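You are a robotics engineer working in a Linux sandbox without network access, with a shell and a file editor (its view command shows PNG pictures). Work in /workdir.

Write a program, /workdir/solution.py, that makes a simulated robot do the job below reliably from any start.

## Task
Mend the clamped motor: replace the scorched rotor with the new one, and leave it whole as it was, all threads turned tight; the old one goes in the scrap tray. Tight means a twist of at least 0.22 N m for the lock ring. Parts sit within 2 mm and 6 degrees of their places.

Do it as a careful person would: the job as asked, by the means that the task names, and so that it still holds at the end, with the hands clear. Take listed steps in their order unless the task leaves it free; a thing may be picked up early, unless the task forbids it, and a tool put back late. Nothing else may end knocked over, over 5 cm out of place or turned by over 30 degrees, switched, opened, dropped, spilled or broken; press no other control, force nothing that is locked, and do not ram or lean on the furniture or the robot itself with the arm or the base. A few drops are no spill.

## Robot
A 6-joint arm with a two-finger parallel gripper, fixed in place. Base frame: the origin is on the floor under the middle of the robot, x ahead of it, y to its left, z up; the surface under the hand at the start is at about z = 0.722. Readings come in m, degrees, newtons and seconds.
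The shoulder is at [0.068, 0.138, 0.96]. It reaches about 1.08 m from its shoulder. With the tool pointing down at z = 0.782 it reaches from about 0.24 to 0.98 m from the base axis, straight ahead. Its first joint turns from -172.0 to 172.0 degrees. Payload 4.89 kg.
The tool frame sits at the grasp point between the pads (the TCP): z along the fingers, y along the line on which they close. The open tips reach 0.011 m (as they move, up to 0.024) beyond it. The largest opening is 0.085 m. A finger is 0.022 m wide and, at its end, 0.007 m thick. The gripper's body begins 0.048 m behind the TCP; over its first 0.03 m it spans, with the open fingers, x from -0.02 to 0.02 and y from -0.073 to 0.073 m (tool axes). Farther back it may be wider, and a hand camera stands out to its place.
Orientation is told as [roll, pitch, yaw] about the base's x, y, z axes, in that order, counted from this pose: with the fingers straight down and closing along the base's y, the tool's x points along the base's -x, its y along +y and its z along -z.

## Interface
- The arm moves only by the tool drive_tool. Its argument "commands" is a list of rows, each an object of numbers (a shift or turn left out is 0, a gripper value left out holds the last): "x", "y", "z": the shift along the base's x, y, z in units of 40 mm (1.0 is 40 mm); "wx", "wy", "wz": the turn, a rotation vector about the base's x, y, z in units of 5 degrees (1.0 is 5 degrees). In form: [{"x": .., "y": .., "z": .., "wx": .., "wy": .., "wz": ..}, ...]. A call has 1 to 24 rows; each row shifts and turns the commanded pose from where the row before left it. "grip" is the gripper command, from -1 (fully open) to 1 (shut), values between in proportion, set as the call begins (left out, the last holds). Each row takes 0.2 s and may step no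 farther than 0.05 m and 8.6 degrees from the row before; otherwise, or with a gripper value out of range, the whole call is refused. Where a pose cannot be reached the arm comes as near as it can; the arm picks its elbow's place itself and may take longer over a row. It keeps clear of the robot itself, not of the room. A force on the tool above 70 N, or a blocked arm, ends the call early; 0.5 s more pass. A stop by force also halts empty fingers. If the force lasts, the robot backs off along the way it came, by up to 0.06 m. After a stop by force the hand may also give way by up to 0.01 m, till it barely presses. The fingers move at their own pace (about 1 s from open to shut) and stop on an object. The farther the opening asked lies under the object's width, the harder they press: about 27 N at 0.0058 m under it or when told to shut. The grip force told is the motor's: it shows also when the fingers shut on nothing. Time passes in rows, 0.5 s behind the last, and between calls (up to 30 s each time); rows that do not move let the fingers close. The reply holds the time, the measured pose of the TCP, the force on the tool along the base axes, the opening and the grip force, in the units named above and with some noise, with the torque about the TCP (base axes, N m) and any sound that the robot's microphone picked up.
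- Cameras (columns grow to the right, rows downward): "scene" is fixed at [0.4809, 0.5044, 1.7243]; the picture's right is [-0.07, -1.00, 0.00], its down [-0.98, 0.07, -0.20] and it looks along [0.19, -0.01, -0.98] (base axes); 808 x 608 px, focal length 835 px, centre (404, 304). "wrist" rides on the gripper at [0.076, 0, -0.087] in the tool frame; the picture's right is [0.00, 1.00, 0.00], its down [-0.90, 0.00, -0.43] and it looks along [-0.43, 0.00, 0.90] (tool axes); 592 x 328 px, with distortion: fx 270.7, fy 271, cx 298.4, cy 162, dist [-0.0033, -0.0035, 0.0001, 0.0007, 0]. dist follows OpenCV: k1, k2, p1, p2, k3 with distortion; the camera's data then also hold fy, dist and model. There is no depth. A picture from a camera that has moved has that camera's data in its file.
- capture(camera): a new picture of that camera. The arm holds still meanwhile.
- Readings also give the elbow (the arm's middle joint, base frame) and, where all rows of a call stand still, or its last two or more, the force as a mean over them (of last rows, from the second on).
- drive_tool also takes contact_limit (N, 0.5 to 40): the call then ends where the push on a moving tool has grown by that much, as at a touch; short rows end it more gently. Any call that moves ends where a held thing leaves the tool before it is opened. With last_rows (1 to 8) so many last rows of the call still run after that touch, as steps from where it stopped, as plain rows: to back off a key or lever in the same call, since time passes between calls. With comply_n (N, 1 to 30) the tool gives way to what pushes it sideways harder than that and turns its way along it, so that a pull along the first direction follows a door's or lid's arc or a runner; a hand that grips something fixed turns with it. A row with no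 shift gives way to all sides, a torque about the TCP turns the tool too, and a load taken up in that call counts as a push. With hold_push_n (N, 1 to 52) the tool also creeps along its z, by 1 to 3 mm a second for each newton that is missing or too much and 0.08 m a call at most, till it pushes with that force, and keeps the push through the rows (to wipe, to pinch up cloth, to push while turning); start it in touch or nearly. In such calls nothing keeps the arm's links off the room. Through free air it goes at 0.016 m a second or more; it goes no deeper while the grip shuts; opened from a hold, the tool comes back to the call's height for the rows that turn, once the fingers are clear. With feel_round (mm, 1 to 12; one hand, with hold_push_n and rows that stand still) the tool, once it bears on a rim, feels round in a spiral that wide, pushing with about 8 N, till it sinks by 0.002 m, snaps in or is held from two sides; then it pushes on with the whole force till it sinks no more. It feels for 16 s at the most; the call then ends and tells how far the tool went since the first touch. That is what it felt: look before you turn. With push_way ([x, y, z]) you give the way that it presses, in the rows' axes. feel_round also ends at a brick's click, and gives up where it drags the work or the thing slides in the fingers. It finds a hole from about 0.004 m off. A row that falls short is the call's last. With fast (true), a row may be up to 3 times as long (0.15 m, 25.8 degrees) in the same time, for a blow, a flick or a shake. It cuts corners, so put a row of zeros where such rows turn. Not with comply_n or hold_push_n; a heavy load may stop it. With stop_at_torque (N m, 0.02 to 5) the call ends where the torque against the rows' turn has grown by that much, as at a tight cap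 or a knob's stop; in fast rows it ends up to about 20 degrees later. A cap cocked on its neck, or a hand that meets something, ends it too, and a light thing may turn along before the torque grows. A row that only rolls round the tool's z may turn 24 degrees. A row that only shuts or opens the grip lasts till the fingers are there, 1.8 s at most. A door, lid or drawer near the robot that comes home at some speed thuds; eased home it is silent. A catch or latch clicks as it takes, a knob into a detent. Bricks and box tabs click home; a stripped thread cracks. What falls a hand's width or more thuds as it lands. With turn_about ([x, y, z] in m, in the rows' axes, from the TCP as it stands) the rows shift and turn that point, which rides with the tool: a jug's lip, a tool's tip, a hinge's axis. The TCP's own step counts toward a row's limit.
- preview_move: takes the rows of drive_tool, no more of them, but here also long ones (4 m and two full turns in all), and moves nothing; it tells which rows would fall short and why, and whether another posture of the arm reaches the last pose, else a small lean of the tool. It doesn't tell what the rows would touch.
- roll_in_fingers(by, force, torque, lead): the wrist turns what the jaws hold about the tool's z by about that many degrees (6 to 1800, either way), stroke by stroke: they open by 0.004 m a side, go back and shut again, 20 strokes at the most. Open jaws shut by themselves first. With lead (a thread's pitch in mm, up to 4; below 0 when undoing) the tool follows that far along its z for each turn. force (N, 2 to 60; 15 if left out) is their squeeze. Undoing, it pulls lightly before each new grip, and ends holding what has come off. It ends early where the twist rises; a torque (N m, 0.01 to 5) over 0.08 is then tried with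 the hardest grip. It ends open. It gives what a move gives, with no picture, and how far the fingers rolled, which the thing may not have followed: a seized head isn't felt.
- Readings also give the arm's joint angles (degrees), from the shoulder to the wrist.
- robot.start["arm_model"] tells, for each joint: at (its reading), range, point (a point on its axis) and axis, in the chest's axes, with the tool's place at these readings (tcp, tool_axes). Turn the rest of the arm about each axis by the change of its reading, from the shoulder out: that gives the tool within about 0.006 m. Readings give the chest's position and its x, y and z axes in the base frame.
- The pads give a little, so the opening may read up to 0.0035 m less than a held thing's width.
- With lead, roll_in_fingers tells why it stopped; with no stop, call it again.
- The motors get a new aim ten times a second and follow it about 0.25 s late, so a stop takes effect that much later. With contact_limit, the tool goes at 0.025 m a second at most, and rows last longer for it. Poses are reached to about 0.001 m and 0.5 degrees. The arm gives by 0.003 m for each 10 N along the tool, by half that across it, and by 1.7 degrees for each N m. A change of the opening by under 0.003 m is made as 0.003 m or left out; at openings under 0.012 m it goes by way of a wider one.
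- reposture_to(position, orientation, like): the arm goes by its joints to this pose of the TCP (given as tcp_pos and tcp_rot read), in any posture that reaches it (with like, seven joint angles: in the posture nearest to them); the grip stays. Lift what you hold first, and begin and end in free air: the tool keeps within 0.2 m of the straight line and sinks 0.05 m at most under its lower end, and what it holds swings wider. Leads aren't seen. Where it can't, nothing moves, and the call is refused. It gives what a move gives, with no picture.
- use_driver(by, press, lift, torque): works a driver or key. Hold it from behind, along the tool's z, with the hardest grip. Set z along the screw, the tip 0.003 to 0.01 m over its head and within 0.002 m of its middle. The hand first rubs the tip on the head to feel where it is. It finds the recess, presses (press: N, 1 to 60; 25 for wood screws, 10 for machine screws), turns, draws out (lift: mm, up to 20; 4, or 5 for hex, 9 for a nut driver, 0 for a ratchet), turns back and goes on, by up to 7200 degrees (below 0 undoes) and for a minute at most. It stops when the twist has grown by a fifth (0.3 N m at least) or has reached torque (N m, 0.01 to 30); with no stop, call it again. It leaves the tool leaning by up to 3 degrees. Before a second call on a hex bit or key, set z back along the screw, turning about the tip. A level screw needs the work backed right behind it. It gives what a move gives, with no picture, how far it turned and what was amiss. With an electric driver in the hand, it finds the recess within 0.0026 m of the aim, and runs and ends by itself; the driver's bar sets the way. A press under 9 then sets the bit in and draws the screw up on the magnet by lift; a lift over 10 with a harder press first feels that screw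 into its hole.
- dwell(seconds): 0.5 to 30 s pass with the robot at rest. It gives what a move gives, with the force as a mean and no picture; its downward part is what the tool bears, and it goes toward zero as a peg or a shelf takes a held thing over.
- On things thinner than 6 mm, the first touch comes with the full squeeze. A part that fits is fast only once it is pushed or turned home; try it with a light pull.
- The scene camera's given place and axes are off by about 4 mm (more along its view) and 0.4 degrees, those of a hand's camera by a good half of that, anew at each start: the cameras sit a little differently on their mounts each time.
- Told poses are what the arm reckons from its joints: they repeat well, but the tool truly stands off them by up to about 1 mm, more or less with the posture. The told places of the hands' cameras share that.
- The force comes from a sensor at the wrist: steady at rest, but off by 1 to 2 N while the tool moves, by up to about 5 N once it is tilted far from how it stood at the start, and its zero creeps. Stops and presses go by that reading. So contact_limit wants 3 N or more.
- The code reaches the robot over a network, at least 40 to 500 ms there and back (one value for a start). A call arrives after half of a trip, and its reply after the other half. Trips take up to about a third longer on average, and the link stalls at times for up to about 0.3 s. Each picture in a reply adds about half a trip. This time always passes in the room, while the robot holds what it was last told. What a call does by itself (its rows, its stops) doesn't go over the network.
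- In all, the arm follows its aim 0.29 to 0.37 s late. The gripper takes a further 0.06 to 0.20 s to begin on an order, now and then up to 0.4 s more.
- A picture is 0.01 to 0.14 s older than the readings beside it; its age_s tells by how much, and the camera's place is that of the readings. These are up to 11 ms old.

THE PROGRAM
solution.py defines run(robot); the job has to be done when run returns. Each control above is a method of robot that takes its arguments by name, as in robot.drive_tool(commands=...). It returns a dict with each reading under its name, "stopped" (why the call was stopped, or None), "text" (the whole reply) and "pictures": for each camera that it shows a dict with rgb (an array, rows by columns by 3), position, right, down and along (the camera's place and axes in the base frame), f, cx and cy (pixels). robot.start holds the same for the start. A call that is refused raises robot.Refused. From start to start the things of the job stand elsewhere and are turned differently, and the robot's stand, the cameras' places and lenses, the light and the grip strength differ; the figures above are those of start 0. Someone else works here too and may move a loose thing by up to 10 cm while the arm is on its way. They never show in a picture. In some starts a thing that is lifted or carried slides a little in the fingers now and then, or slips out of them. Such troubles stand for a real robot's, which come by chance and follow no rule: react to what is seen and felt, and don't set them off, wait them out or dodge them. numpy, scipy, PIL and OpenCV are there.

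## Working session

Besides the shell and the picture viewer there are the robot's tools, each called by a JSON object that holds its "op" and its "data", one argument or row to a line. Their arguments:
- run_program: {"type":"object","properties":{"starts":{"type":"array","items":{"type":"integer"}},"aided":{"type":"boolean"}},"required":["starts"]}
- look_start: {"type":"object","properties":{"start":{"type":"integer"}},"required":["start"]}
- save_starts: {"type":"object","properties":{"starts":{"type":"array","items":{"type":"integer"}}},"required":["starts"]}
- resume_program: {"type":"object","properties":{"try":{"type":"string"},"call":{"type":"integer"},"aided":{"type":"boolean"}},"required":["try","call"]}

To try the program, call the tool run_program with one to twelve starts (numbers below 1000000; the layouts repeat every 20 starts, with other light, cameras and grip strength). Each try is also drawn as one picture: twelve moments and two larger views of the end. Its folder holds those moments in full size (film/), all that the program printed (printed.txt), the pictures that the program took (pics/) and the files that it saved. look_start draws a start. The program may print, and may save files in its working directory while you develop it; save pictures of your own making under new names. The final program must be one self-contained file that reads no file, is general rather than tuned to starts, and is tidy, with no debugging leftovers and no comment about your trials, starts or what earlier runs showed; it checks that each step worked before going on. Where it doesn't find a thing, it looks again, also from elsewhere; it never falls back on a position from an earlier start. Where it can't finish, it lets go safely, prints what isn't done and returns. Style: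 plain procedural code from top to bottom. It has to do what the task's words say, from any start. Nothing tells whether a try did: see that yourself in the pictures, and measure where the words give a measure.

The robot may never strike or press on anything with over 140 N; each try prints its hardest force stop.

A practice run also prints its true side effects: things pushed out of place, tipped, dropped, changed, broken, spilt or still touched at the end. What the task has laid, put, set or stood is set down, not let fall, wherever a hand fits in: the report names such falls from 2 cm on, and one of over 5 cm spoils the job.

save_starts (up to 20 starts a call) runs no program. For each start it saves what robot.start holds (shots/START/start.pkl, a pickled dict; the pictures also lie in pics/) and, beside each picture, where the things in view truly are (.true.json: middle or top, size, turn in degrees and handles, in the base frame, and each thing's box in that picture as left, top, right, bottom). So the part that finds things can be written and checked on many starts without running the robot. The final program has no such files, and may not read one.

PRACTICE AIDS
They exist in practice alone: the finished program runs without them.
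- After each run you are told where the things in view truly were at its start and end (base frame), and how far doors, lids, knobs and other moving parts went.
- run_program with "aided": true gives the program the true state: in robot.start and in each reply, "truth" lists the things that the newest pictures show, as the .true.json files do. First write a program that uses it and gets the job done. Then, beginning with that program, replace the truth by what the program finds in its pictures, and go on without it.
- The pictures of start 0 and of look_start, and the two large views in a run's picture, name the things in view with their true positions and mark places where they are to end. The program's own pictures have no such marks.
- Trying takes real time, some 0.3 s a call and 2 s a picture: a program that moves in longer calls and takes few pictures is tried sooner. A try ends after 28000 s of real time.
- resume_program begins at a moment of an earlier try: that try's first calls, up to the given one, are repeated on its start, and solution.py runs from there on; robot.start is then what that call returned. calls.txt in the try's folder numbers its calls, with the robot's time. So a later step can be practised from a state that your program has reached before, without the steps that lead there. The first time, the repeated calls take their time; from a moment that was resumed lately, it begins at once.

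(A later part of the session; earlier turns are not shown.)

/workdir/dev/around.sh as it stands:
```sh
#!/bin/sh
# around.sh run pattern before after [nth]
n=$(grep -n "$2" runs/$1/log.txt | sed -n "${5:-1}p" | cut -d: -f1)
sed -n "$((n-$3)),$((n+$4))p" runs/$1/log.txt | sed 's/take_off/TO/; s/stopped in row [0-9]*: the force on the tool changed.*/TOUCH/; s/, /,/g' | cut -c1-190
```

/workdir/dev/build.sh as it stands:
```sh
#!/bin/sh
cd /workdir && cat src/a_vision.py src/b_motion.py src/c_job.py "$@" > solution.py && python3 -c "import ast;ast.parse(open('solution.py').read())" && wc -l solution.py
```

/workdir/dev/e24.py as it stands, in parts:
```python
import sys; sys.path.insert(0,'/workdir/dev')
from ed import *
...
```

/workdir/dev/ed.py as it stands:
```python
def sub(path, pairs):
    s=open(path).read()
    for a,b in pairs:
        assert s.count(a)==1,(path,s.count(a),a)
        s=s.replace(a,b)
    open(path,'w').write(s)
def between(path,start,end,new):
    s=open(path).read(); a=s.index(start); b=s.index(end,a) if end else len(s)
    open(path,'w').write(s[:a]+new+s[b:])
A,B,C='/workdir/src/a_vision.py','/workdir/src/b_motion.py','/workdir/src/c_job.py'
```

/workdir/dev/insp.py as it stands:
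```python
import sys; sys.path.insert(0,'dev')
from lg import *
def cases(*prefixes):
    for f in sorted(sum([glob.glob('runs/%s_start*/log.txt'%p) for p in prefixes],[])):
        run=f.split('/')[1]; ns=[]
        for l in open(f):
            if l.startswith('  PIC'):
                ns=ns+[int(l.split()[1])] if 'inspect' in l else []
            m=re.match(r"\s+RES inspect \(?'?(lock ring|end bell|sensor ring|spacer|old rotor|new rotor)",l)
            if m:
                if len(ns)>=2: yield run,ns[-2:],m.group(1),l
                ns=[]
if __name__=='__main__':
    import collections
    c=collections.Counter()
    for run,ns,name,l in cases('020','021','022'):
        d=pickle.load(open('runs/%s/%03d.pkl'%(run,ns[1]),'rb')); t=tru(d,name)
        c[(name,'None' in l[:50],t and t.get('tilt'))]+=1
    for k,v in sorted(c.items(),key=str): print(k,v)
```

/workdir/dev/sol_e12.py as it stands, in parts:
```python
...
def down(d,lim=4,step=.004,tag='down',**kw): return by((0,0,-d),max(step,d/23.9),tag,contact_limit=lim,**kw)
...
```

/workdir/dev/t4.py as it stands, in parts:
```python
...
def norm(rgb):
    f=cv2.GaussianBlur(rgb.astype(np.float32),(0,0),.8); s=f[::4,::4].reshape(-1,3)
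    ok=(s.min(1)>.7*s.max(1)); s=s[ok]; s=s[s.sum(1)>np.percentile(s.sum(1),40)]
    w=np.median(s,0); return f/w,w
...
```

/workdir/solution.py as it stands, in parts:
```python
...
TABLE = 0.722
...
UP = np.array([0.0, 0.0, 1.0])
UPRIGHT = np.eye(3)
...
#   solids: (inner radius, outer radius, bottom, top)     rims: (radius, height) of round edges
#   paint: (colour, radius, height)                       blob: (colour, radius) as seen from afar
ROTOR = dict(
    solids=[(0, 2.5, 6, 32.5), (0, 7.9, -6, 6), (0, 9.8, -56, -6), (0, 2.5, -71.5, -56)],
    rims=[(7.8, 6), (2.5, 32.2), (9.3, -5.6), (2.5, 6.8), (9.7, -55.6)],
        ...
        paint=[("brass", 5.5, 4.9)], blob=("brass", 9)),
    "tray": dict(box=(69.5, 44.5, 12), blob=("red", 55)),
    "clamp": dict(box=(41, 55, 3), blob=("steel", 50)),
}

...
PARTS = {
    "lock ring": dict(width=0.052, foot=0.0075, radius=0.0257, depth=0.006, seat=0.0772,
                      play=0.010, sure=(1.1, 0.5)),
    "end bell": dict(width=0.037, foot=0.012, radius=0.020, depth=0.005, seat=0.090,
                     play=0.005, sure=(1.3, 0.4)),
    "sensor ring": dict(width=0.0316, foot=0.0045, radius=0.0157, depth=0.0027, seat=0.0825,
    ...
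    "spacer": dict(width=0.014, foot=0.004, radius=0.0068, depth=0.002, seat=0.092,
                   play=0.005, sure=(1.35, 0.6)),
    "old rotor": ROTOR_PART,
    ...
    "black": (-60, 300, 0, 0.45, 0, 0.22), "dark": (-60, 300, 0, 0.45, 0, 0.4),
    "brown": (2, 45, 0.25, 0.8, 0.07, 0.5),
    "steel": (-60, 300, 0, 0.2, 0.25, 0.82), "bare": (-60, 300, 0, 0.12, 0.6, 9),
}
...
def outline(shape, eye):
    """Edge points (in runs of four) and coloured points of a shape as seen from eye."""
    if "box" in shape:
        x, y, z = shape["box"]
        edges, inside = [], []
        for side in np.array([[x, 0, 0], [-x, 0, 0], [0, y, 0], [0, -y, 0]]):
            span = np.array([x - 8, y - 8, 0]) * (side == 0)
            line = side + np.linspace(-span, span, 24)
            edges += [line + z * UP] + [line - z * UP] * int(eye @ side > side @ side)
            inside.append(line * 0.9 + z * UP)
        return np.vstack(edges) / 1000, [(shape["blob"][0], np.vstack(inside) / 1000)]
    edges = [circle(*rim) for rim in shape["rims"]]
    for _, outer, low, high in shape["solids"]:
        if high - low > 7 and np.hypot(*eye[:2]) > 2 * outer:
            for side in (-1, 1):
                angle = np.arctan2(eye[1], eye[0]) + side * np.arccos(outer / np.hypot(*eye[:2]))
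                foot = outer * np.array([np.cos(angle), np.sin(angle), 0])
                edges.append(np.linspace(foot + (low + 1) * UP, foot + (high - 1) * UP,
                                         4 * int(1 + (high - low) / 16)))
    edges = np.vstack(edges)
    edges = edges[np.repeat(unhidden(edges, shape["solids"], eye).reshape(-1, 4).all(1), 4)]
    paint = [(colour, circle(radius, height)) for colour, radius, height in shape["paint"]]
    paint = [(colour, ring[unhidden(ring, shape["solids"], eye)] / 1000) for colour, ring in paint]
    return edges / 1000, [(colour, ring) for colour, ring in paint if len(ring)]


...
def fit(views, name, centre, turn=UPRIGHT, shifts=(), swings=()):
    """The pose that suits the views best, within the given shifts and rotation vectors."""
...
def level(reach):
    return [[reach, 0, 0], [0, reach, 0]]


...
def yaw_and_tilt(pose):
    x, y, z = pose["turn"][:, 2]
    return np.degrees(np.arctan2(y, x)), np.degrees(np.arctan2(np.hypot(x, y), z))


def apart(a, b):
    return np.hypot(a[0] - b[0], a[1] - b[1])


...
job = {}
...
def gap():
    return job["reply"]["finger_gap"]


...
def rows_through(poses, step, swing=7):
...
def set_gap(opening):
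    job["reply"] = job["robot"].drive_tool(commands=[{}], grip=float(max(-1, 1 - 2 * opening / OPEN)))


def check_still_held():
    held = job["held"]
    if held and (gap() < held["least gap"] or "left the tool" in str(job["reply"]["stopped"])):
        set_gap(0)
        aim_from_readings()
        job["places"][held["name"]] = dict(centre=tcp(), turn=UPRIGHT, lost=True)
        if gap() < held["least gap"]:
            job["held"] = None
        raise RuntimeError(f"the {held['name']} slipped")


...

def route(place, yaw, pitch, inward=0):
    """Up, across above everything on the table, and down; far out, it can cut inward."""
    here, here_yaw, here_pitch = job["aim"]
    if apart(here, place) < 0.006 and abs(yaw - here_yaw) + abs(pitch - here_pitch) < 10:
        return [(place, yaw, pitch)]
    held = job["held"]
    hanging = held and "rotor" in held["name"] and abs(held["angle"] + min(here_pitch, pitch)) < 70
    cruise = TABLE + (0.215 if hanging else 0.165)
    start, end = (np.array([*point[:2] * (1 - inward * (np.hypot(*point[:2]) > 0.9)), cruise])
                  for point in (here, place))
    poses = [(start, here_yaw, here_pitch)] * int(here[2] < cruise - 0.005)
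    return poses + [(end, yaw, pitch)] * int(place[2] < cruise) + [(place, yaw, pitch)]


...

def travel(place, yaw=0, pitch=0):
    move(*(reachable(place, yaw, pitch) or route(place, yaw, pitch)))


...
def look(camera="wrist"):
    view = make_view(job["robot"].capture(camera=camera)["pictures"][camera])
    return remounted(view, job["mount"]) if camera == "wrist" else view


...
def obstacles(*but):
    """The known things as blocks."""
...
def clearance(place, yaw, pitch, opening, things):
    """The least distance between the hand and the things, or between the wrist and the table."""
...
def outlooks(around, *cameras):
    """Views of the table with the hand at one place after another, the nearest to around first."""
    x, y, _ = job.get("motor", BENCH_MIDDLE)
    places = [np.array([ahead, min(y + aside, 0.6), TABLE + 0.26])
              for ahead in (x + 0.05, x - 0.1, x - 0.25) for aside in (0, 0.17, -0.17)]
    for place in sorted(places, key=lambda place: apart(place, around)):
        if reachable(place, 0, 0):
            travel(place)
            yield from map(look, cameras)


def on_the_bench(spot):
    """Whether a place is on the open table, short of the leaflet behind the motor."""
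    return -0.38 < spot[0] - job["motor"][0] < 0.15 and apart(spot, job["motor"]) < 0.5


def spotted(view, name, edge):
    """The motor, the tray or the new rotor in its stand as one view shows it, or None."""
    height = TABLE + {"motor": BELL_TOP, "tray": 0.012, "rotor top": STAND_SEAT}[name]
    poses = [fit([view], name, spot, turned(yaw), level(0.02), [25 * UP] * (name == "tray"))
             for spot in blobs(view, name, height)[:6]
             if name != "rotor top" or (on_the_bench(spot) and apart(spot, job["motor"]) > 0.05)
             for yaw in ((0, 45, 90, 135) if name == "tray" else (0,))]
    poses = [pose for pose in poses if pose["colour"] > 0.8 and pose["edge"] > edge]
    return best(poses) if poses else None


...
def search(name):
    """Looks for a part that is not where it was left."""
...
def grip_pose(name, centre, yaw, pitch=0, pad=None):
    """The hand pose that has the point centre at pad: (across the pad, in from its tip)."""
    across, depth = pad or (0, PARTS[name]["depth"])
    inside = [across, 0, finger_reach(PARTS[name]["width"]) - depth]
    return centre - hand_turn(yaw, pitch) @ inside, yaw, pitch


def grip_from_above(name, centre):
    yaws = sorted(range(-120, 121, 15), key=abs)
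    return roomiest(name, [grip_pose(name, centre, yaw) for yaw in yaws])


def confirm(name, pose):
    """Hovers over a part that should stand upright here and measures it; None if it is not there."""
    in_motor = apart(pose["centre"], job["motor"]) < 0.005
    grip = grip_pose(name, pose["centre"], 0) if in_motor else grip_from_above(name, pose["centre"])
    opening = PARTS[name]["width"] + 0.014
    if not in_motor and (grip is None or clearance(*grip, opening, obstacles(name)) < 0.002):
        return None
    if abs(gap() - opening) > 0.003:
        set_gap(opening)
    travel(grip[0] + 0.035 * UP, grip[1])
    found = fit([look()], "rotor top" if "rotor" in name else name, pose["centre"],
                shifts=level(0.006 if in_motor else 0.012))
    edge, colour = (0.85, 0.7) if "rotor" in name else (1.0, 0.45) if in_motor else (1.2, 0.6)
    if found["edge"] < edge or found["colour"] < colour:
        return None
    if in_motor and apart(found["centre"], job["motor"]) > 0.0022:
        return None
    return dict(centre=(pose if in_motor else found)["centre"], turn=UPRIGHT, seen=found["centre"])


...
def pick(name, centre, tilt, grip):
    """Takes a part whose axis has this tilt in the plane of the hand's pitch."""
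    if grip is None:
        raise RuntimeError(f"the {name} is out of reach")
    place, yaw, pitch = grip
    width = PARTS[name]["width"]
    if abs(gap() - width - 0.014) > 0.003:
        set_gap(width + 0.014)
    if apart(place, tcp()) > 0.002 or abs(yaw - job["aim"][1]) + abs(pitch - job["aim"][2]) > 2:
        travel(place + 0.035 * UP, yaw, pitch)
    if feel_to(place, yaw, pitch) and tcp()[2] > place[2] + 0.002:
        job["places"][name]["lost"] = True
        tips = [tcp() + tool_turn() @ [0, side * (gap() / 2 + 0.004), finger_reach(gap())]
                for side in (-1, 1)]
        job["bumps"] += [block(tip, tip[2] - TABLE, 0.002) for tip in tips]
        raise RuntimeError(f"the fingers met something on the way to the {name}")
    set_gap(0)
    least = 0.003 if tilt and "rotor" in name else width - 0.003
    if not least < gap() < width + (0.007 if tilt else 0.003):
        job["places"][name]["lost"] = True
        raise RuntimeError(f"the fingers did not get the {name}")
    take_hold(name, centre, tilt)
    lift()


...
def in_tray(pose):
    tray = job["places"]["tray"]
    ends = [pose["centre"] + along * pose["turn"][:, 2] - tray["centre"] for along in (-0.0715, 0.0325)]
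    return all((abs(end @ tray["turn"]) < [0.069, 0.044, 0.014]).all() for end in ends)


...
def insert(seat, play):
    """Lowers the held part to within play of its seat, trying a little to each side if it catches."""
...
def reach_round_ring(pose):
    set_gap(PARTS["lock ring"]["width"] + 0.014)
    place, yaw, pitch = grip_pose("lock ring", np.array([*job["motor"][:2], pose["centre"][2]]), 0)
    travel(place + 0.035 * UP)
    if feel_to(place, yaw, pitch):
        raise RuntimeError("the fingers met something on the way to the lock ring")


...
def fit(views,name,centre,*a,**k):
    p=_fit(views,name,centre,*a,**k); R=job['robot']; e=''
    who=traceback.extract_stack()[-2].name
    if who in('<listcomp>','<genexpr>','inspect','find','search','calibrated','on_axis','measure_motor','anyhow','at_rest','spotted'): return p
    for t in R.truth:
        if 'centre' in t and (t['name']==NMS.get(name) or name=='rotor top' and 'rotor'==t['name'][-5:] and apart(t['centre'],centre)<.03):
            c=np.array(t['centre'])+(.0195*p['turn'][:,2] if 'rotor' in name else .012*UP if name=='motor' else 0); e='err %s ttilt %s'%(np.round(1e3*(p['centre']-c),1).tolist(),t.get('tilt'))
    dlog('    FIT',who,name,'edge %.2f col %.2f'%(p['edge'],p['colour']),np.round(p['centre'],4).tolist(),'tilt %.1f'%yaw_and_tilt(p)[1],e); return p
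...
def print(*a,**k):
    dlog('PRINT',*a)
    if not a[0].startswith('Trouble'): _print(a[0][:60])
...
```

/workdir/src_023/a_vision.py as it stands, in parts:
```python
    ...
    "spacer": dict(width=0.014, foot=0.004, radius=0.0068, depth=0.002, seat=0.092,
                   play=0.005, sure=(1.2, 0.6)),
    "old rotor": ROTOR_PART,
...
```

View /workdir/a.png

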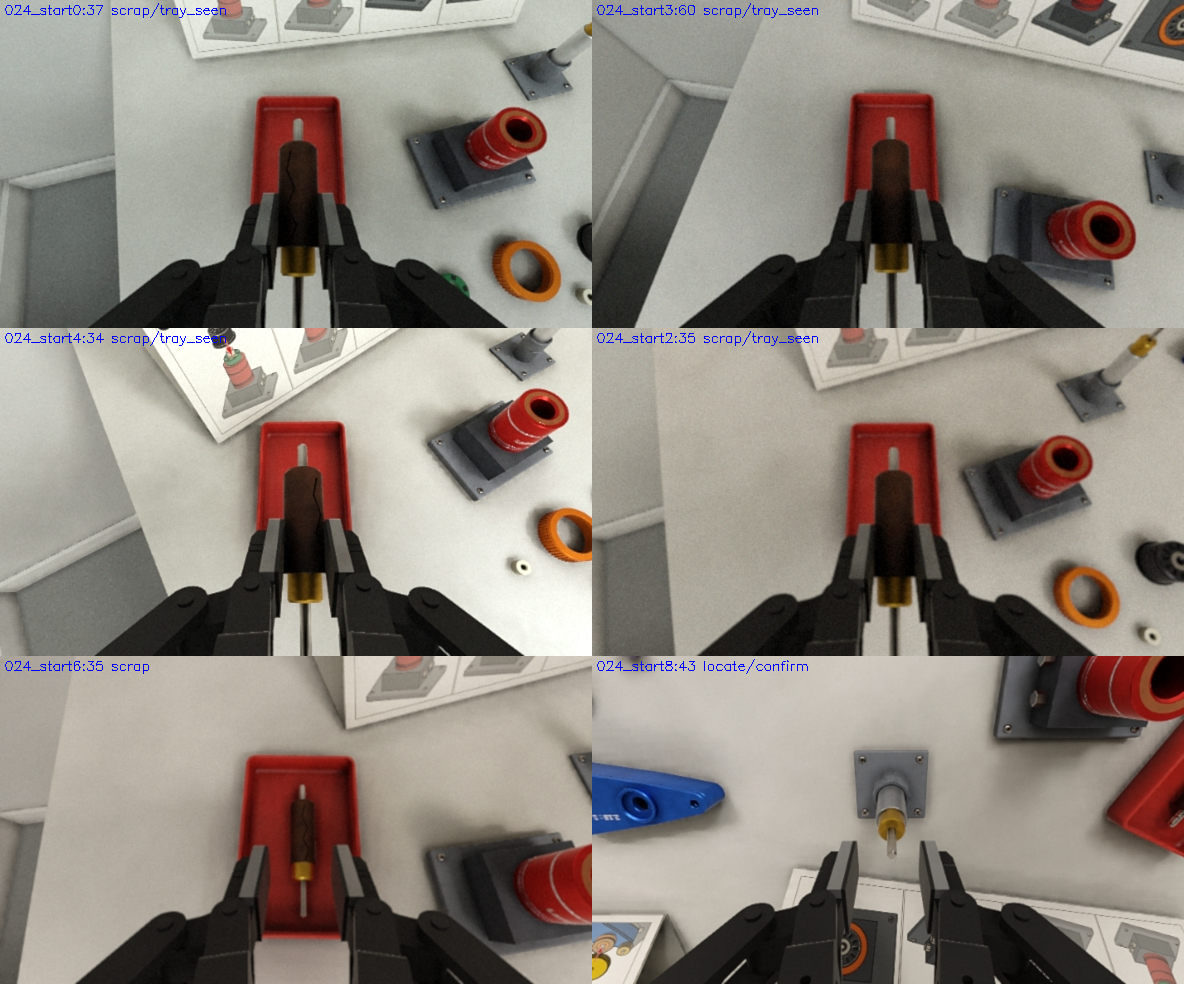

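```bash
cd /workdir && grep -H "FIT tray_seen" runs/02[0-4]*/log.txt | sed 's/runs.//; s/.log.txt:    FIT tray_seen tray//; s/_start/_/' | awk '{printf "%-7s %s %s %7s %7s\n", $1,$3,$5,$12,$13}' | paste - - - 
```

```text
020_0   1.28 0.54  [-1.3,    0.4,	020_0   1.28 0.53  [-1.4,    0.2,	020_0   1.31 0.54  [-1.1,    0.4,
020_0   1.30 0.55  [-0.8,    0.3,	020_0   0.93 0.36   [7.6,  -12.8,	020_0   0.82 0.40   [2.8,    3.3,
020_0   0.84 0.41   [3.0,    3.1,	020_0   0.83 0.40   [2.6,    3.6,	020_0   0.90 0.35   [4.7,  -11.7,
020_0   0.92 0.35   [5.9,  -12.6,	020_0   0.84 0.39   [2.9,    3.6,	020_0   0.91 0.36   [4.1,  -12.1,
020_0   0.83 0.40   [3.7,   -1.2,	020_0   0.92 0.34   [3.3,  -13.1,	020_0   0.81 0.41   [3.8,   -1.2,
020_0   0.81 0.41   [2.8,    3.4,	020_0   0.85 0.39   [2.9,    3.6,	020_0   0.87 0.40   [3.2,    3.4,
020_0   0.86 0.40   [2.5,    3.8,	020_0   0.84 0.40   [2.4,    4.4,	020_0   0.90 0.35   [5.3,  -11.9,
020_0   0.82 0.39   [3.2,    4.5,	020_0   0.90 0.34   [6.3,  -11.5,	020_0   0.90 0.40   [2.1,    3.8,
020_0   0.83 0.41   [2.8,    3.5,	020_0   0.93 0.35   [3.2,  -12.9,	020_0   0.83 0.41   [2.9,    3.2,
020_0   0.92 0.34   [3.4,  -13.0,	020_0   0.85 0.39   [3.2,    3.0,	020_0   0.90 0.35   [7.9,  -11.9,
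020_0   0.93 0.36   [7.0,  -11.8,	020_0   0.83 0.40   [3.2,    3.3,	020_2   1.20 0.54  [-1.8,   -0.0,
020_2   1.22 0.57  [-1.6,   -0.3,	020_2   1.51 0.72  [-1.6,   -0.3,	020_22  1.23 0.58   [0.2,   -1.0,
020_22  1.48 0.71  [-2.0,   -0.4,	020_28  1.01 0.39  [-0.2,   -2.1,	020_28  0.99 0.39  [-0.5,   -2.6,
020_28  1.01 0.38  [-0.1,   -1.7,	020_28  1.03 0.38  [-2.5,   -4.4,	020_28  1.00 0.39  [-0.5,   -1.9,
020_28  1.03 0.39  [-0.3,   -1.8,	020_28  1.02 0.39  [-0.5,   -1.8,	020_28  0.99 0.39   [0.4,   -5.0,
020_28  1.01 0.39   [0.6,   -4.6,	020_28  1.02 0.40  [-0.6,   -2.3,	020_28  1.03 0.39   [0.4,   -5.3,
020_28  1.03 0.40   [0.3,   -4.9,	020_28  1.01 0.39   [0.5,   -5.3,	020_28  0.99 0.41  [-1.8,   -6.7,
020_28  1.05 0.38  [-0.0,   -1.3,	020_28  0.98 0.39  [-0.4,   -5.1,	020_28  1.05 0.39  [-0.4,   -5.4,
020_28  1.04 0.39  [-0.1,   -5.5,	020_28  1.00 0.39  [-0.8,   -2.5,	020_28  0.99 0.40  [-0.1,   -1.6,
020_28  1.01 0.39  [-0.4,   -1.7,	020_28  1.01 0.38  [-0.0,   -1.9,	020_28  1.05 0.37   [0.1,   -0.9,
020_28  1.01 0.38  [-0.6,   -2.0,	020_28  1.02 0.39  [-0.1,   -2.0,	020_28  1.02 0.39  [-0.0,   -0.9,
020_28  1.01 0.39  [-0.4,   -5.1,	020_28  1.01 0.39   [0.3,   -4.8,	020_3   1.20 0.50  [-0.9,   -0.7,
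020_3   1.19 0.51  [-1.0,   -0.3,	020_3   1.26 0.52  [-1.0,    0.2,	020_3   1.30 0.53  [-0.6,   -0.4,
020_3   0.97 0.42   [1.3,    6.0,	020_3   0.94 0.40   [3.0,   -6.6,	020_3   0.96 0.40   [2.8,   -6.5,
020_3   1.02 0.39   [1.2,    6.1,	020_3   0.98 0.40   [0.5,    6.1,	020_3   1.00 0.40  [-0.7,    1.2,
020_3   1.00 0.40   [1.2,    5.8,	020_3   1.01 0.40   [0.6,    6.2,	020_3   0.95 0.39   [0.1,    7.1,
020_3   0.97 0.40   [2.3,   -7.9,	020_3   0.99 0.40   [2.7,   -7.6,	020_3   0.97 0.40   [2.8,   -7.7,
020_3   0.99 0.39   [0.8,    6.2,	020_3   0.95 0.40   [0.3,    6.1,	020_3   0.99 0.40  [-0.0,    6.4,
020_3   1.01 0.41   [0.1,    4.3,	020_3   1.00 0.39  [-0.1,    5.2,	020_3   0.97 0.40   [0.3,    5.6,
020_3   0.96 0.40   [1.9,    5.4,	020_3   0.97 0.37   [3.9,   -6.8,	020_32  1.24 0.52   [0.2,   -1.3,
020_32  1.24 0.52   [0.4,   -1.3,	020_32  1.24 0.52   [0.4,   -1.2,	020_32  1.20 0.54  [-0.3,   -0.9,
020_32  0.98 0.38   [0.9,    0.1,	020_32  1.06 0.40  [-0.1,    3.7,	020_32  1.08 0.40   [0.3,    3.8,
020_32  1.05 0.40   [0.0,    3.5,	020_4   1.25 0.56  [-0.9,    0.1,	020_4   1.49 0.71  [-0.8,    0.2,
020_5   1.12 0.62  [-0.3,   -0.5,	020_5   1.24 0.72  [-0.8,    0.1,	020_6   1.24 0.57  [-1.0,   -0.0,
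020_6   1.50 0.72  [-0.1,    0.5,	020_7   1.28 0.50   [0.8,   -1.4,	020_7   1.36 0.50   [0.4,   -1.6,
020_7   1.34 0.50   [0.4,   -0.7,	020_7   1.36 0.50  [-0.1,   -0.8,	020_7   1.03 0.38   [1.4,   -1.5,
020_7   1.01 0.37   [3.5,   -7.6,	020_7   1.03 0.36   [4.0,   -8.0,	020_7   1.03 0.39   [0.9,   -3.7,
020_7   1.02 0.39   [1.1,   -1.5,	020_7   1.01 0.39   [2.1,   -5.1,	020_7   1.03 0.39   [1.7,   -1.6,
020_7   1.00 0.36   [4.1,   -7.7,	020_7   1.05 0.39   [3.1,   -7.9,	020_7   1.05 0.37   [4.2,   -7.1,
020_7   1.09 0.38   [3.6,   -7.1,	020_7   1.04 0.37   [3.1,   -8.0,	020_7   1.04 0.37   [4.2,   -7.6,
020_7   0.99 0.39   [1.5,   -1.0,	020_7   0.99 0.39   [1.8,   -0.4,	020_7   1.00 0.37   [3.2,   -8.3,
020_7   1.08 0.39   [2.4,   -8.2,	020_7   1.02 0.40   [0.8,   -1.7,	020_7   1.01 0.41   [1.1,   -0.8,
020_7   1.02 0.40   [0.8,   -1.2,	020_7   1.00 0.39   [0.9,   -1.1,	020_7   1.04 0.39   [1.0,   -1.5,
020_7   1.04 0.39   [3.0,   -7.9,	020_7   1.01 0.40   [1.1,   -1.8,	020_7   1.04 0.40   [1.2,   -4.0,
020_7   1.05 0.39   [2.8,   -7.7,	020_7   1.03 0.39   [3.4,   -8.1,	020_7   1.01 0.39   [3.3,   -8.0,
020_8   1.20 0.49   [0.4,   -1.2,	020_8   1.26 0.50   [0.1,   -1.6,	020_8   1.36 0.48   [0.6,   -1.1,
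020_8   1.25 0.49  [-1.5,   -0.3,	020_8   0.96 0.37  [-0.3,   -1.8,	020_8   0.92 0.38   [0.3,   -8.1,
020_8   0.98 0.35   [1.2,   -7.7,	020_8   0.93 0.38   [0.2,    0.0,	020_8   0.91 0.38   [0.2,   -1.2,
020_8   0.92 0.37   [0.1,   -0.6,	020_8   0.95 0.37   [0.1,   -0.7,	020_8   0.88 0.41   [5.0,    5.0,
020_8   0.93 0.38   [6.1,    4.6,	020_8   0.94 0.38   [0.3,   -8.2,	020_8   0.92 0.38   [0.6,   -0.4,
020_8   0.93 0.37   [0.8,   -1.1,	020_8   0.90 0.39   [6.4,    4.0,	020_8   0.92 0.38   [0.0,   -8.9,
020_8   0.95 0.39   [6.2,    4.4,	020_8   0.93 0.38  [-0.3,   -1.2,	020_8   0.93 0.40   [5.5,    4.3,
020_8   0.95 0.38   [0.2,   -8.0,	020_8   0.94 0.38   [5.4,    4.2,	020_8   0.97 0.40   [5.3,    4.2,
020_8   0.95 0.38   [6.0,    4.5,	020_8   0.94 0.38   [0.7,   -1.4,	020_8   0.94 0.38   [0.7,   -1.0,
020_8   0.93 0.38   [0.2,   -0.3,	020_9   1.12 0.54   [0.9,   -0.1,	020_9   1.13 0.52   [0.8,   -1.0,
020_9   1.13 0.54   [0.5,   -0.4,	020_9   1.37 0.56   [0.7,   -0.5,	020_9   1.41 0.77   [1.0,   -2.5,
021_0   1.48 0.87  [-4.1,    0.8,	021_0   1.53 0.73  [-3.0,    0.3,	021_28  1.48 0.82  [-0.0,    0.2,
021_28  1.42 0.71  [-1.0,    0.0,	021_5   1.45 0.85  [-3.8,   -0.5,	021_5   1.35 0.73  [-1.2,   -0.0,
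021_7   1.71 0.79  [-1.8,   -1.1,	021_7   1.69 0.71  [-0.4,   -0.4,	022_11  1.39 0.75  [-2.3,   -0.4,
022_11  1.36 0.71  [-0.7,   -0.3,	022_13  1.54 0.87  [-2.5,   -0.6,	022_13  1.46 0.73  [-3.2,   -0.5,
022_15  1.66 0.83                	022_15  1.26 0.76                	022_16  1.33 0.72  [-0.5,   -0.2,
022_16  1.20 0.59  [-0.3,    0.1,	022_17  1.53 0.84  [-1.0,    0.7,	022_17  1.68 0.71   [0.7,    0.7,
023_11  1.46 0.81  [-1.4,   -0.4,	023_11  1.35 0.71  [-1.7,   -0.3,	023_12  1.34 0.76  [-0.7,   -2.0,
023_12  1.53 0.70  [-1.0,   -1.4,	023_13  1.57 0.87  [-2.1,   -0.4,	023_13  1.52 0.73  [-2.8,   -1.1,
023_14  1.59 0.85   [0.5,   -0.2,	023_14  1.55 0.71  [-0.6,   -0.1,	023_15  0.81 0.31 [-39.4,  -58.5,
023_15  1.27 0.63 [-10.7,    7.0,	023_15  1.00 0.63  [-1.0,    1.9,	023_16  1.53 0.83  [-2.5,    0.8,
023_16  1.56 0.73  [-1.7,    0.6,	023_17  1.52 0.84  [-1.8,    0.4,	023_17  1.68 0.73   [1.2,    0.9,
024_0   1.44 0.65 [-16.8,    4.4,	024_0   1.29 0.67  [-1.8,    0.9,	024_1   1.31 0.66   [4.0,   14.2,
024_1   1.08 0.71   [1.1,    2.0,	024_2   1.22 0.73  [-3.7,    1.5,	024_2   1.14 0.62  [-1.4,    0.3,
024_3   1.38 0.64 [-16.7,   -4.7,	024_3   1.24 0.68  [-0.0,   -0.5,	024_4   1.52 0.65 [-15.5,    9.0,
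024_4   1.30 0.68  [-1.5,    1.2,	024_5   1.40 0.66 [-13.1,   -2.6,	024_5   1.09 0.65  [-0.5,   -0.5,
024_6   1.53 0.84  [-3.0,    0.9,	024_6   1.64 0.73   [0.5,    0.9,	024_8   1.49 0.84  [-1.7,   -0.0,
024_8   1.47 0.71  [-1.2,    0.2,	024_9   1.35 0.66  [-0.1,  -13.6,	024_9   1.21 0.62   [0.4,   -1.7,
```

```bash
cd /workdir && dev/around.sh 024_start3 "FAULT lock" 3 26; ls runs/024_start5 runs/024_start5/film | head -30
```

```text
39 TO/unscrew/lift/feel_to/move t=150 [0.6841,0.3496,0.8808] [0.3,0.1,169.6] F [0.3,0.1,-0.1] gap 0.0519  
40 TO/unscrew/move t=156 [0.6849,0.3499,0.8808] [-0.1,0.2,7.1] F [0.8,0.1,0.5] gap 0.0519  
41 TO/unscrew/move t=157 [0.6849,0.3499,0.8807] [-0.1,0.2,0.4] F [0.6,0.8,0.5] gap 0.0519  
FAULT lock ring TO row 7 of 8 tumble False [0.5721,0.3499,0.7865]
47 TO/set_down/travel/move t=164 [0.5721,0.3499,0.7865] [-0.1,0.1,0.0] F [0.4,-0.2,0.6] gap 0.0 INJECTED: the held thing left the tool 
48 TO/set_down/travel/move/check_still_held/set_gap t=165 [0.5721,0.3499,0.7865] [-0.1,0.1,0.0] F [0.6,-0.3,0.8] gap 0.0  
PRINT Trouble trying to take off the lock ring: the lock ring slipped.
49 let_go/set_gap t=166 [0.5721,0.3499,0.7865] [-0.1,0.1,0.0] F [0.5,0.1,0.7] gap 0.014  
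50 let_go/rise/move t=169 [0.5719,0.3498,0.8866] [-0.1,0.1,0.0] F [0.0,-0.7,0.4] gap 0.014  
51 TO/locate/search/set_gap t=170 [0.5719,0.3499,0.8864] [-0.1,0.1,0.0] F [0.0,-0.6,0.4] gap 0.0846  
53 TO/locate/search/hints/travel/move t=172 [0.5719,0.35,0.9419] [-0.1,0.1,0.0] F [-0.1,-0.1,0.3] gap 0.0846  
  PIC 14 wrist TO/locate/search/hints/look
57 TO/locate/search/inspect/travel/move t=177 [0.5737,0.3458,0.8398] [0.4,0.3,90.1] F [0.7,0.2,0.3] gap 0.0846  
  PIC 15 wrist TO/locate/search/inspect/look
61 TO/locate/search/inspect/travel/move t=182 [0.5735,0.3458,0.8397] [0.3,0.1,0.2] F [-0.1,-0.1,0.9] gap 0.0846  
  PIC 16 wrist TO/locate/search/inspect/look
    RES inspect lock ring [0.5722,0.3469,0.7295] yaw/tilt [0.0,0.0] edge 1.68 col 0.95 true [([0.572,0.347,0.729],0)]
64 TO/locate/confirm/set_gap t=196 [0.5735,0.3458,0.8396] [0.3,0.0,0.3] F [-0.1,-0.1,1.0] gap 0.0659  
66 TO/locate/confirm/travel/move t=198 [0.5718,0.3467,0.7784] [0.2,0.1,0.3] F [0.5,0.3,1.0] gap 0.0659  
  PIC 17 wrist TO/locate/confirm/look
    FIT confirm lock ring edge 0.34 col 0.17 [0.5866,0.3551,0.7295] tilt 0.0 err [-21.4,-37.9,0.5] ttilt 0
69 TO/fetch/rearrange/pick/feel_to/move t=201 [0.572,0.3466,0.7453] [0.3,0.0,0.3] F [-0.1,-0.6,1.2] gap 0.0659  
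70 TO/fetch/rearrange/pick/set_gap t=203 [0.572,0.3465,0.746] [0.2,0.0,0.3] F [0.9,-0.5,2.7] gap 0.0  
PRINT Trouble trying to take off the lock ring: the fingers did not get the lock ring.
71 let_go/set_gap t=204 [0.572,0.347,0.7464] [0.3,0.0,0.3] F [0.2,2.1,4.8] gap 0.014  
72 let_go/rise/move t=207 [0.5719,0.3466,0.8873] [0.2,0.0,0.3] F [0.4,0.1,0.9] gap 0.014  
73 TO/locate/search/set_gap t=209 [0.572,0.3466,0.8872] [0.2,0.0,0.3] F [0.6,0.1,0.9] gap 0.085  
75 TO/locate/search/hints/travel/move t=210 [0.5721,0.3467,0.9425] [0.3,-0.1,0.3] F [0.1,-0.3,0.1] gap 0.085  
  PIC 18 wrist TO/locate/search/hints/look
79 TO/locate/search/inspect/travel/move t=216 [0.6091,0.3926,0.8404] [0.3,0.3,89.9] F [0.9,0.3,0.7] gap 0.085  
runs/024_start5:
001.pkl
002.pkl
003.pkl
004.pkl
005.pkl
006.pkl
007.pkl
008.pkl
009.pkl
010.pkl
011.pkl
012.pkl
013.pkl
014.pkl
015.pkl
016.pkl
017.pkl
018.pkl
019.pkl
020.pkl
021.pkl
022.pkl
023.pkl
024.pkl
025.pkl
026.pkl
027.pkl
028.pkl
029.pkl
```

View /workdir/runs/024_start5/film.png

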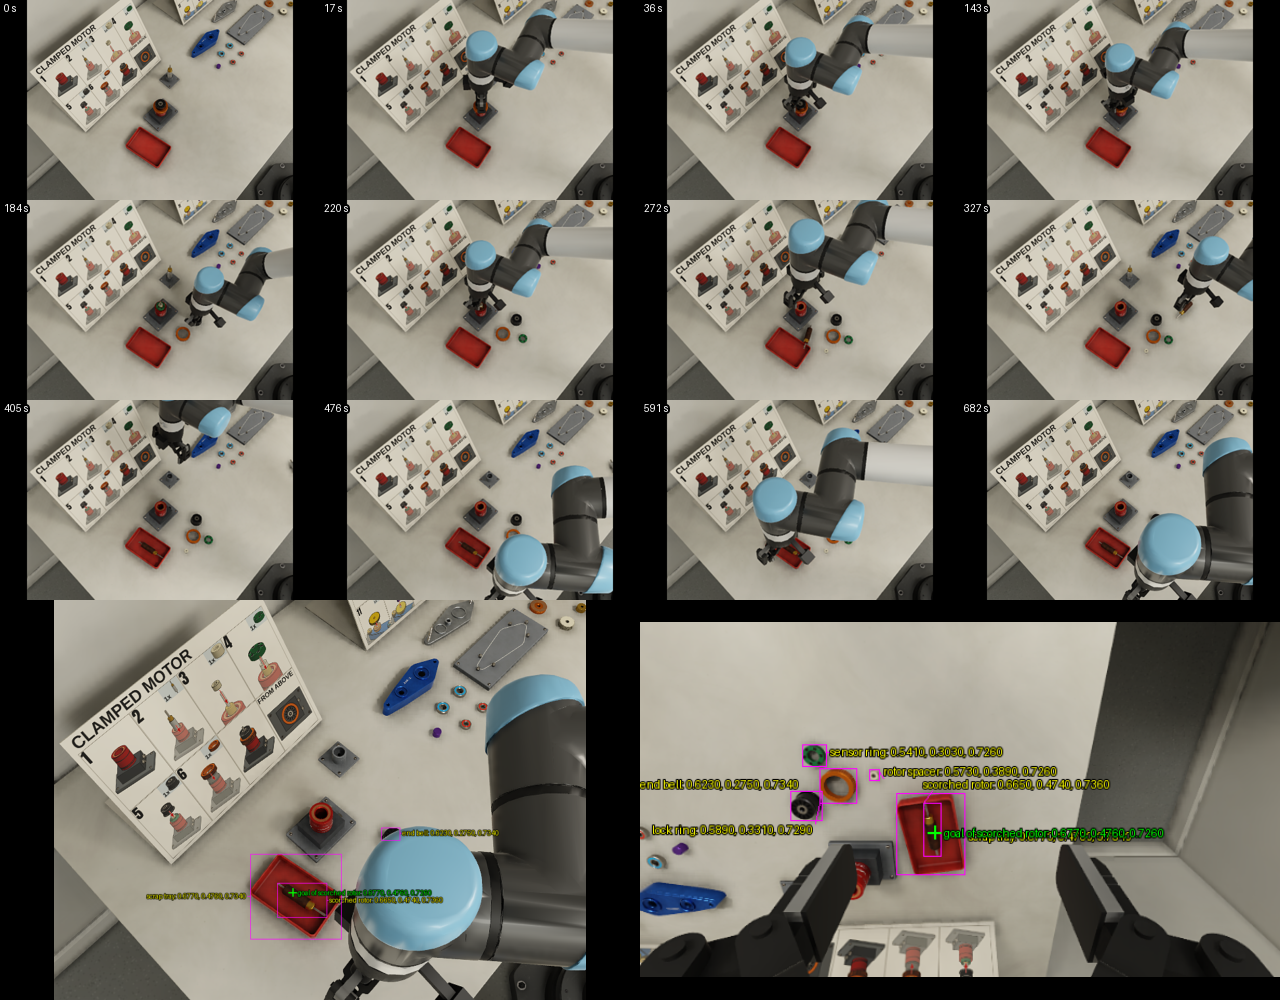

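```bash
cd /workdir && cat > dev/e25.py <<'EOF'
import sys; sys.path.insert(0,'/workdir/dev')
from ed import *
sub(A,[("sure=(1.35, 0.6)","sure=(1.2, 0.6)"),
("""        edges, inside = [], []
""","""        edges, inside, outside = [], [], []
"""),
("""            edges += [line + z * UP] + [line - z * UP] * int(eye @ side > side @ side)
            inside.append(line * 0.9 + z * UP)
        return np.vstack(edges) / 1000, [(shape["blob"][0], np.vstack(inside) / 1000)]
""","""            facing = bool(eye @ side > side @ side)
            edges += [line + z * UP] + [line - z * UP] * facing
            inside.append(line * 0.9 + z * UP)
            outside.append(line * 1.1 + z * UP * (-1 if facing else 1))
        return np.vstack(edges) / 1000, [(colour, np.vstack(points) / 1000) for colour, points
                                         in zip(shape["colours"], (inside, outside))]
"""),
("""    "tray": dict(box=(69.5, 44.5, 12), blob=("red", 55)),
    "clamp": dict(box=(41, 55, 3), blob=("steel", 50)),
""","""    "tray": dict(box=(69.5, 44.5, 12), colours=["red", "dull"], blob=("red", 55)),
    "clamp": dict(box=(41, 55, 3), colours=["steel"]),
"""),
("""    "brown": (2, 45, 0.25, 0.8, 0.07, 0.5),
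""","""    "brown": (2, 45, 0.25, 0.8, 0.07, 0.5), "dull": (-60, 300, 0, 0.45, 0, 9),
"""),
("""#   paint: (colour, radius, height)                       blob: (colour, radius) as seen from afar
""","""#   paint: (colour, radius, height)                       blob: (colour, radius) as seen from afar
#   box: half of the length, width and height             colours: within and round a box's rim
"""),
])
between(B,"def route(","def travel(",'''def way_out(place, yaw, pitch, inward):
    """From a hand pose up to above everything on the table and, by this share, inward."""
    held = job["held"]
    hanging = held and "rotor" in held["name"] and abs(held["angle"] + pitch) < 70
    height = max(place[2], TABLE + (0.215 if hanging else 0.165))
    radius, points = np.hypot(*place[:2]), [place]
    for share in (min(inward, 0.08) * (radius > 0.9), inward * (radius > 0.7)):
        point = np.array([*place[:2] * (1 - share), height])
        if np.linalg.norm(point - points[-1]) > 0.005:
            points.append(point)
    return [(point, yaw, pitch) for point in points]


def route(place, yaw, pitch, inward=0):
    """Up, across and down."""
    here, here_yaw, here_pitch = job["aim"]
    if apart(here, place) < 0.006 and abs(yaw - here_yaw) + abs(pitch - here_pitch) < 10:
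        return [(place, yaw, pitch)]
    return way_out(*job["aim"], inward)[1:] + way_out(place, yaw, pitch, inward)[::-1]


def reachable(place, yaw, pitch):
    """A route to this hand pose that the arm can follow, or None."""
    far = max(np.hypot(*place[:2]), np.hypot(*job["aim"][0][:2])) > 0.75
    for inward in (0, 0.08, 0.2) if far else (0,):
        poses = route(place, yaw, pitch, inward)
        rows = rows_through(poses, step=0.15, swing=25)
        if "every row" in job["robot"].preview_move(commands=rows[:24])["text"]:
            return poses
    return None


''')
sub(B,[("""              for ahead in (x + 0.05, x - 0.1, x - 0.25) for aside in (0, 0.17, -0.17)]
""","""              for ahead in (x + 0.05, x - 0.1, x - 0.25) for aside in (0, 0.17, -0.17, -0.4)]
"""),
("""apart(spot, job["motor"]) < 0.5
""","""apart(spot, job["motor"]) < 0.7
"""),
("""(on_the_bench(spot) and apart(spot, job["motor"]) > 0.05)""","""(on_the_bench(spot) and 0.05 < apart(spot, job["motor"]) < 0.3)"""),
])
between(B,"def confirm(",None,'''def hover_pose(name, pose):
    """The hand pose just above an upright part, or None if the fingers have no room round it."""
    if yaw_and_tilt(pose)[1] > 1:
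        return None
    in_motor = apart(pose["centre"], job["motor"]) < 0.005
    grip = grip_pose(name, pose["centre"], 0) if in_motor else grip_from_above(name, pose["centre"])
    if in_motor or grip and clearance(*grip, PARTS[name]["width"] + 0.014, obstacles(name)) > 0.002:
        return grip[0] + 0.035 * UP, grip[1], 0
    return None


def confirm(name, pose, hover):
    """Measures an upright part from just above it; None if it is not there."""
    open_for(name)
    travel(*hover)
    in_motor = apart(pose["centre"], job["motor"]) < 0.005
    found = fit([look()], "rotor top" if "rotor" in name else name, pose["centre"],
                shifts=level(0.006 if in_motor else 0.012))
    edge, colour = (0.85, 0.7) if "rotor" in name else (1.0, 0.45) if in_motor else (1.2, 0.6)
    if found["edge"] < edge or found["colour"] < colour:
        return None
    if in_motor and apart(found["centre"], job["motor"]) > 0.0022:
        return None
    return dict(centre=(pose if in_motor else found)["centre"], turn=UPRIGHT, seen=found["centre"])


def locate(name):
    """The pose of a part, freshly seen."""
    pose = job["places"][name]
    hover = not pose.get("lost") and hover_pose(name, pose)
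    found = hover and confirm(name, pose, hover)
    for _ in range(2):
        if not found:
            pose = job["places"][name] = search(name)
            hover = hover_pose(name, pose)
            found = confirm(name, pose, hover) if hover else pose
    job["places"][name] = found or pose
    return found or pose
''')
sub(B,[("""def check_still_held():""","""def open_for(name):
    if abs(gap() - PARTS[name]["width"] - 0.014) > 0.003:
        set_gap(PARTS[name]["width"] + 0.014)


def check_still_held():""")])
sub(C,[("""    if abs(gap() - width - 0.014) > 0.003:
        set_gap(width + 0.014)
""","""    open_for(name)
"""),
("""    set_gap(PARTS["lock ring"]["width"] + 0.014)
    place""","""    open_for("lock ring")
    place"""),
("""    ends = [pose["centre"] + along * pose["turn"][:, 2] - tray["centre"] for along in (-0.0715, 0.0325)]
    return all((abs(end @ tray["turn"]) < [0.069, 0.044, 0.014]).all() for end in ends)
""","""    ends = pose["centre"] - tray["centre"] + np.outer([-0.0715, 0.0325], pose["turn"][:, 2])
    return (abs(ends @ tray["turn"]) < [0.065, 0.043, 0.008]).all()
"""),
])
EOF
python3 dev/e25.py && dev/build.sh && cat dev/ds.py && cat > dev/t14.py <<'EOF'
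# tray fits on recorded tray_seen pictures and scene pictures
import sys,glob,re; sys.path.insert(0,'dev'); sys.path.insert(0,'.')
from ds import *
import solution as S
rng=np.random.default_rng(0); out=[]
for f in sorted(glob.glob('runs/02[1-4]*/log.txt')):
    run=f.split('/')[1]
    for l in open(f):
        m=re.match(r'  PIC (\d+) (\w+) (.*)',l)
        if m and ('tray_seen' in m[3] or 'find_tray' in m[3]):
            d=pic(run,int(m[1])); T=[t for t in d['truth'] if t['name']=='scrap tray' and 'centre' in t]
            if not T: continue
            t=T[-1]; c=np.array([*t['centre'][:2],TABLE+.012]); yaw=t.get('turn',t.get('yaw',0))
            if m[2]=='scene':
                S.job['motor']=d['motor']; p=S.spotted(d['view'],'tray',1.5); k='S'
            else:
                p=S.fit([d['view']],'tray',c+[*rng.uniform(-.012,.012,2),0],d['places']['tray']['turn'],level(.02),[12*UP]); k='w'
            out.append('%s_%-2s %3s %s '%(run[:3],run[9:],m[1],k)+('%.2f %.2f %5.1f'%(p['edge'],p['colour'],1e3*apart(p['centre'],c)) if p else 'NONE           '))
for i in range(0,len(out),4): print(' | '.join(out[i:i+4]))
EOF
OMP_NUM_THREADS=1 python3 dev/t14.py
```

```text
1305 solution.py
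# cached data set of inspect pairs
import sys,os; sys.path.insert(0,'dev')
from insp import *
def dataset(*prefixes,per=3):
    out=[]; seen={}
    for run,ns,name,l in cases(*prefixes):
        ds=[pickle.load(open('runs/%s/%03d.pkl'%(run,n),'rb')) for n in ns]
        t=tru(ds[1],name) or tru(ds[0],name)
        if not t: continue
        tcp=np.array(ds[1]['tcp_pos'])
        if np.hypot(*(tcp[:2]-t['centre'][:2]))>.045: continue
        k=(run,name,tuple(np.round(t['centre'],2)),t.get('tilt'))
        seen[k]=seen.get(k,0)+1
        if seen[k]>per: continue
        out.append((run,ns,name,t,tcp))
    return out
if __name__=='__main__':
    for c in dataset(*sys.argv[1:],per=1): print(c[0],c[1],c[2],c[3]['centre'],c[3].get('tilt'),c[3].get('yaw'))Traceback (most recent call last):
  File "/workdir/dev/t14.py", line 17, in <module>
    p=S.fit([d['view']],'tray',c+[*rng.uniform(-.012,.012,2),0],d['places']['tray']['turn'],level(.02),[12*UP]); k='w'
                                                                ~~~~~~~~~~~^^^^^^^^
KeyError: 'tray'
```

```bash
cd /workdir && sed -i "s/if m\[2\]=='scene':/if 'find_tray' in m[3]:/; s/k='S'/k='S' if m[2]=='scene' else 'W'/" dev/t14.py && OMP_NUM_THREADS=1 python3 dev/t14.py
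```

```text
021_0    8 S 1.72 1.00   6.9 | 021_0   24 w 1.48 0.92   4.2 | 021_0   25 w 1.53 0.86   2.9 | 021_28   8 S NONE           
021_28   9 W 1.77 1.00   2.0 | 021_28  26 w 1.48 0.91   0.1 | 021_28  27 w 1.42 0.85   0.9 | 021_5    8 S 1.77 1.00   8.5
021_5   24 w 1.45 0.87   3.8 | 021_5   25 w 1.35 0.86   1.2 | 021_7    8 S 1.93 1.00   4.8 | 021_7   24 w 1.71 0.90   2.1
021_7   25 w 1.69 0.73   0.6 | 022_10   8 S NONE            | 022_10   9 W 1.82 1.00   1.6 | 022_11   8 S NONE           
022_11   9 W 1.72 1.00   4.2 | 022_11  36 w 1.39 0.87   2.6 | 022_11  37 w 1.36 0.85   0.7 | 022_12   8 S 1.99 1.00  12.6
022_13   8 S 2.07 1.00   1.6 | 022_13  35 w 1.54 0.91   2.6 | 022_13  36 w 1.46 0.86   3.2 | 022_14   8 S 1.90 1.00   8.0
022_15   8 S NONE            | 022_15   9 W 1.78 0.98   1.3 | 022_16   8 S 1.50 0.91   8.9 | 022_16  40 w 1.33 0.80   0.7
022_16  41 w 1.20 0.63   0.3 | 022_17   8 S 1.78 1.00   4.5 | 022_17  40 w 1.53 0.92   1.2 | 022_17  41 w 1.66 0.75   1.1
023_10   8 S NONE            | 023_10   9 W NONE            | 023_10  10 S NONE            | 023_10  11 W 1.91 1.00   1.9
023_11   8 S NONE            | 023_11   9 W NONE            | 023_11  10 S 1.87 1.00   4.8 | 023_11  30 w 1.46 0.91   1.5
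023_11  31 w 1.35 0.85   1.7 | 023_12   8 S 1.99 1.00  12.7 | 023_12  52 w 1.33 0.88   2.1 | 023_12  53 w 1.53 0.85   1.7
023_13   8 S 2.07 1.00   1.6 | 023_13  64 w 1.56 0.92   5.5 | 023_13  65 w 1.52 0.86   3.0 | 023_14   8 S 1.90 1.00   8.0
023_14  37 w 1.59 0.87   0.5 | 023_14  38 w 1.55 0.73   0.6 | 023_15   8 S NONE            | 023_15   9 W NONE           
023_15  10 S 1.87 1.00   7.9 | 023_15  70 w 1.30 0.93   2.9 | 023_15  71 S 1.70 0.92   6.4 | 023_15  72 w 1.22 0.77   4.0
023_15  73 w 1.00 0.67   2.2 | 023_16   8 S NONE            | 023_16   9 W 1.78 0.98   1.7 | 023_16  43 w 1.53 0.91   2.7
023_16  44 w 1.55 0.86   0.9 | 023_17   8 S 1.79 1.00   4.5 | 023_17  31 w 1.52 0.91   1.9 | 023_17  32 w 1.67 0.86   1.6
024_0    8 S 1.72 1.00   6.9 | 024_0   37 w 1.44 0.65  17.3 | 024_0   38 w 1.29 0.69   1.9 | 024_1    8 S 1.79 1.00   5.7
024_1   30 w 1.21 0.83   2.5 | 024_1   31 w 1.11 0.70   2.6 | 024_2    8 S 1.74 1.00   5.6 | 024_2   35 w 1.22 0.84   4.0
024_2   36 w 1.14 0.65   1.5 | 024_3    8 S 1.76 1.00   0.5 | 024_3   60 w 1.38 0.65  17.3 | 024_3   61 w 1.24 0.70   0.4
024_4    8 S 1.78 1.00  12.0 | 024_4   34 w 1.26 0.83   1.6 | 024_4   35 w 1.30 0.70   2.0 | 024_5    8 S 1.77 1.00   8.5
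024_5   32 w 1.40 0.66  13.4 | 024_5   33 w 1.09 0.68   0.7 | 024_6    8 S 1.89 1.00   9.1 | 024_6   33 w 1.53 0.92   3.2
024_6   34 w 1.64 0.86   1.0 | 024_7    8 S 1.93 1.00   4.7 | 024_8    8 S 1.93 1.00   9.7 | 024_8   40 w 1.48 0.92   2.8
024_8   41 w 1.47 0.85   1.2 | 024_9    8 S 1.87 1.00   3.6 | 024_9   33 w 1.21 0.81   2.9 | 024_9   34 w 1.21 0.67   1.7
```

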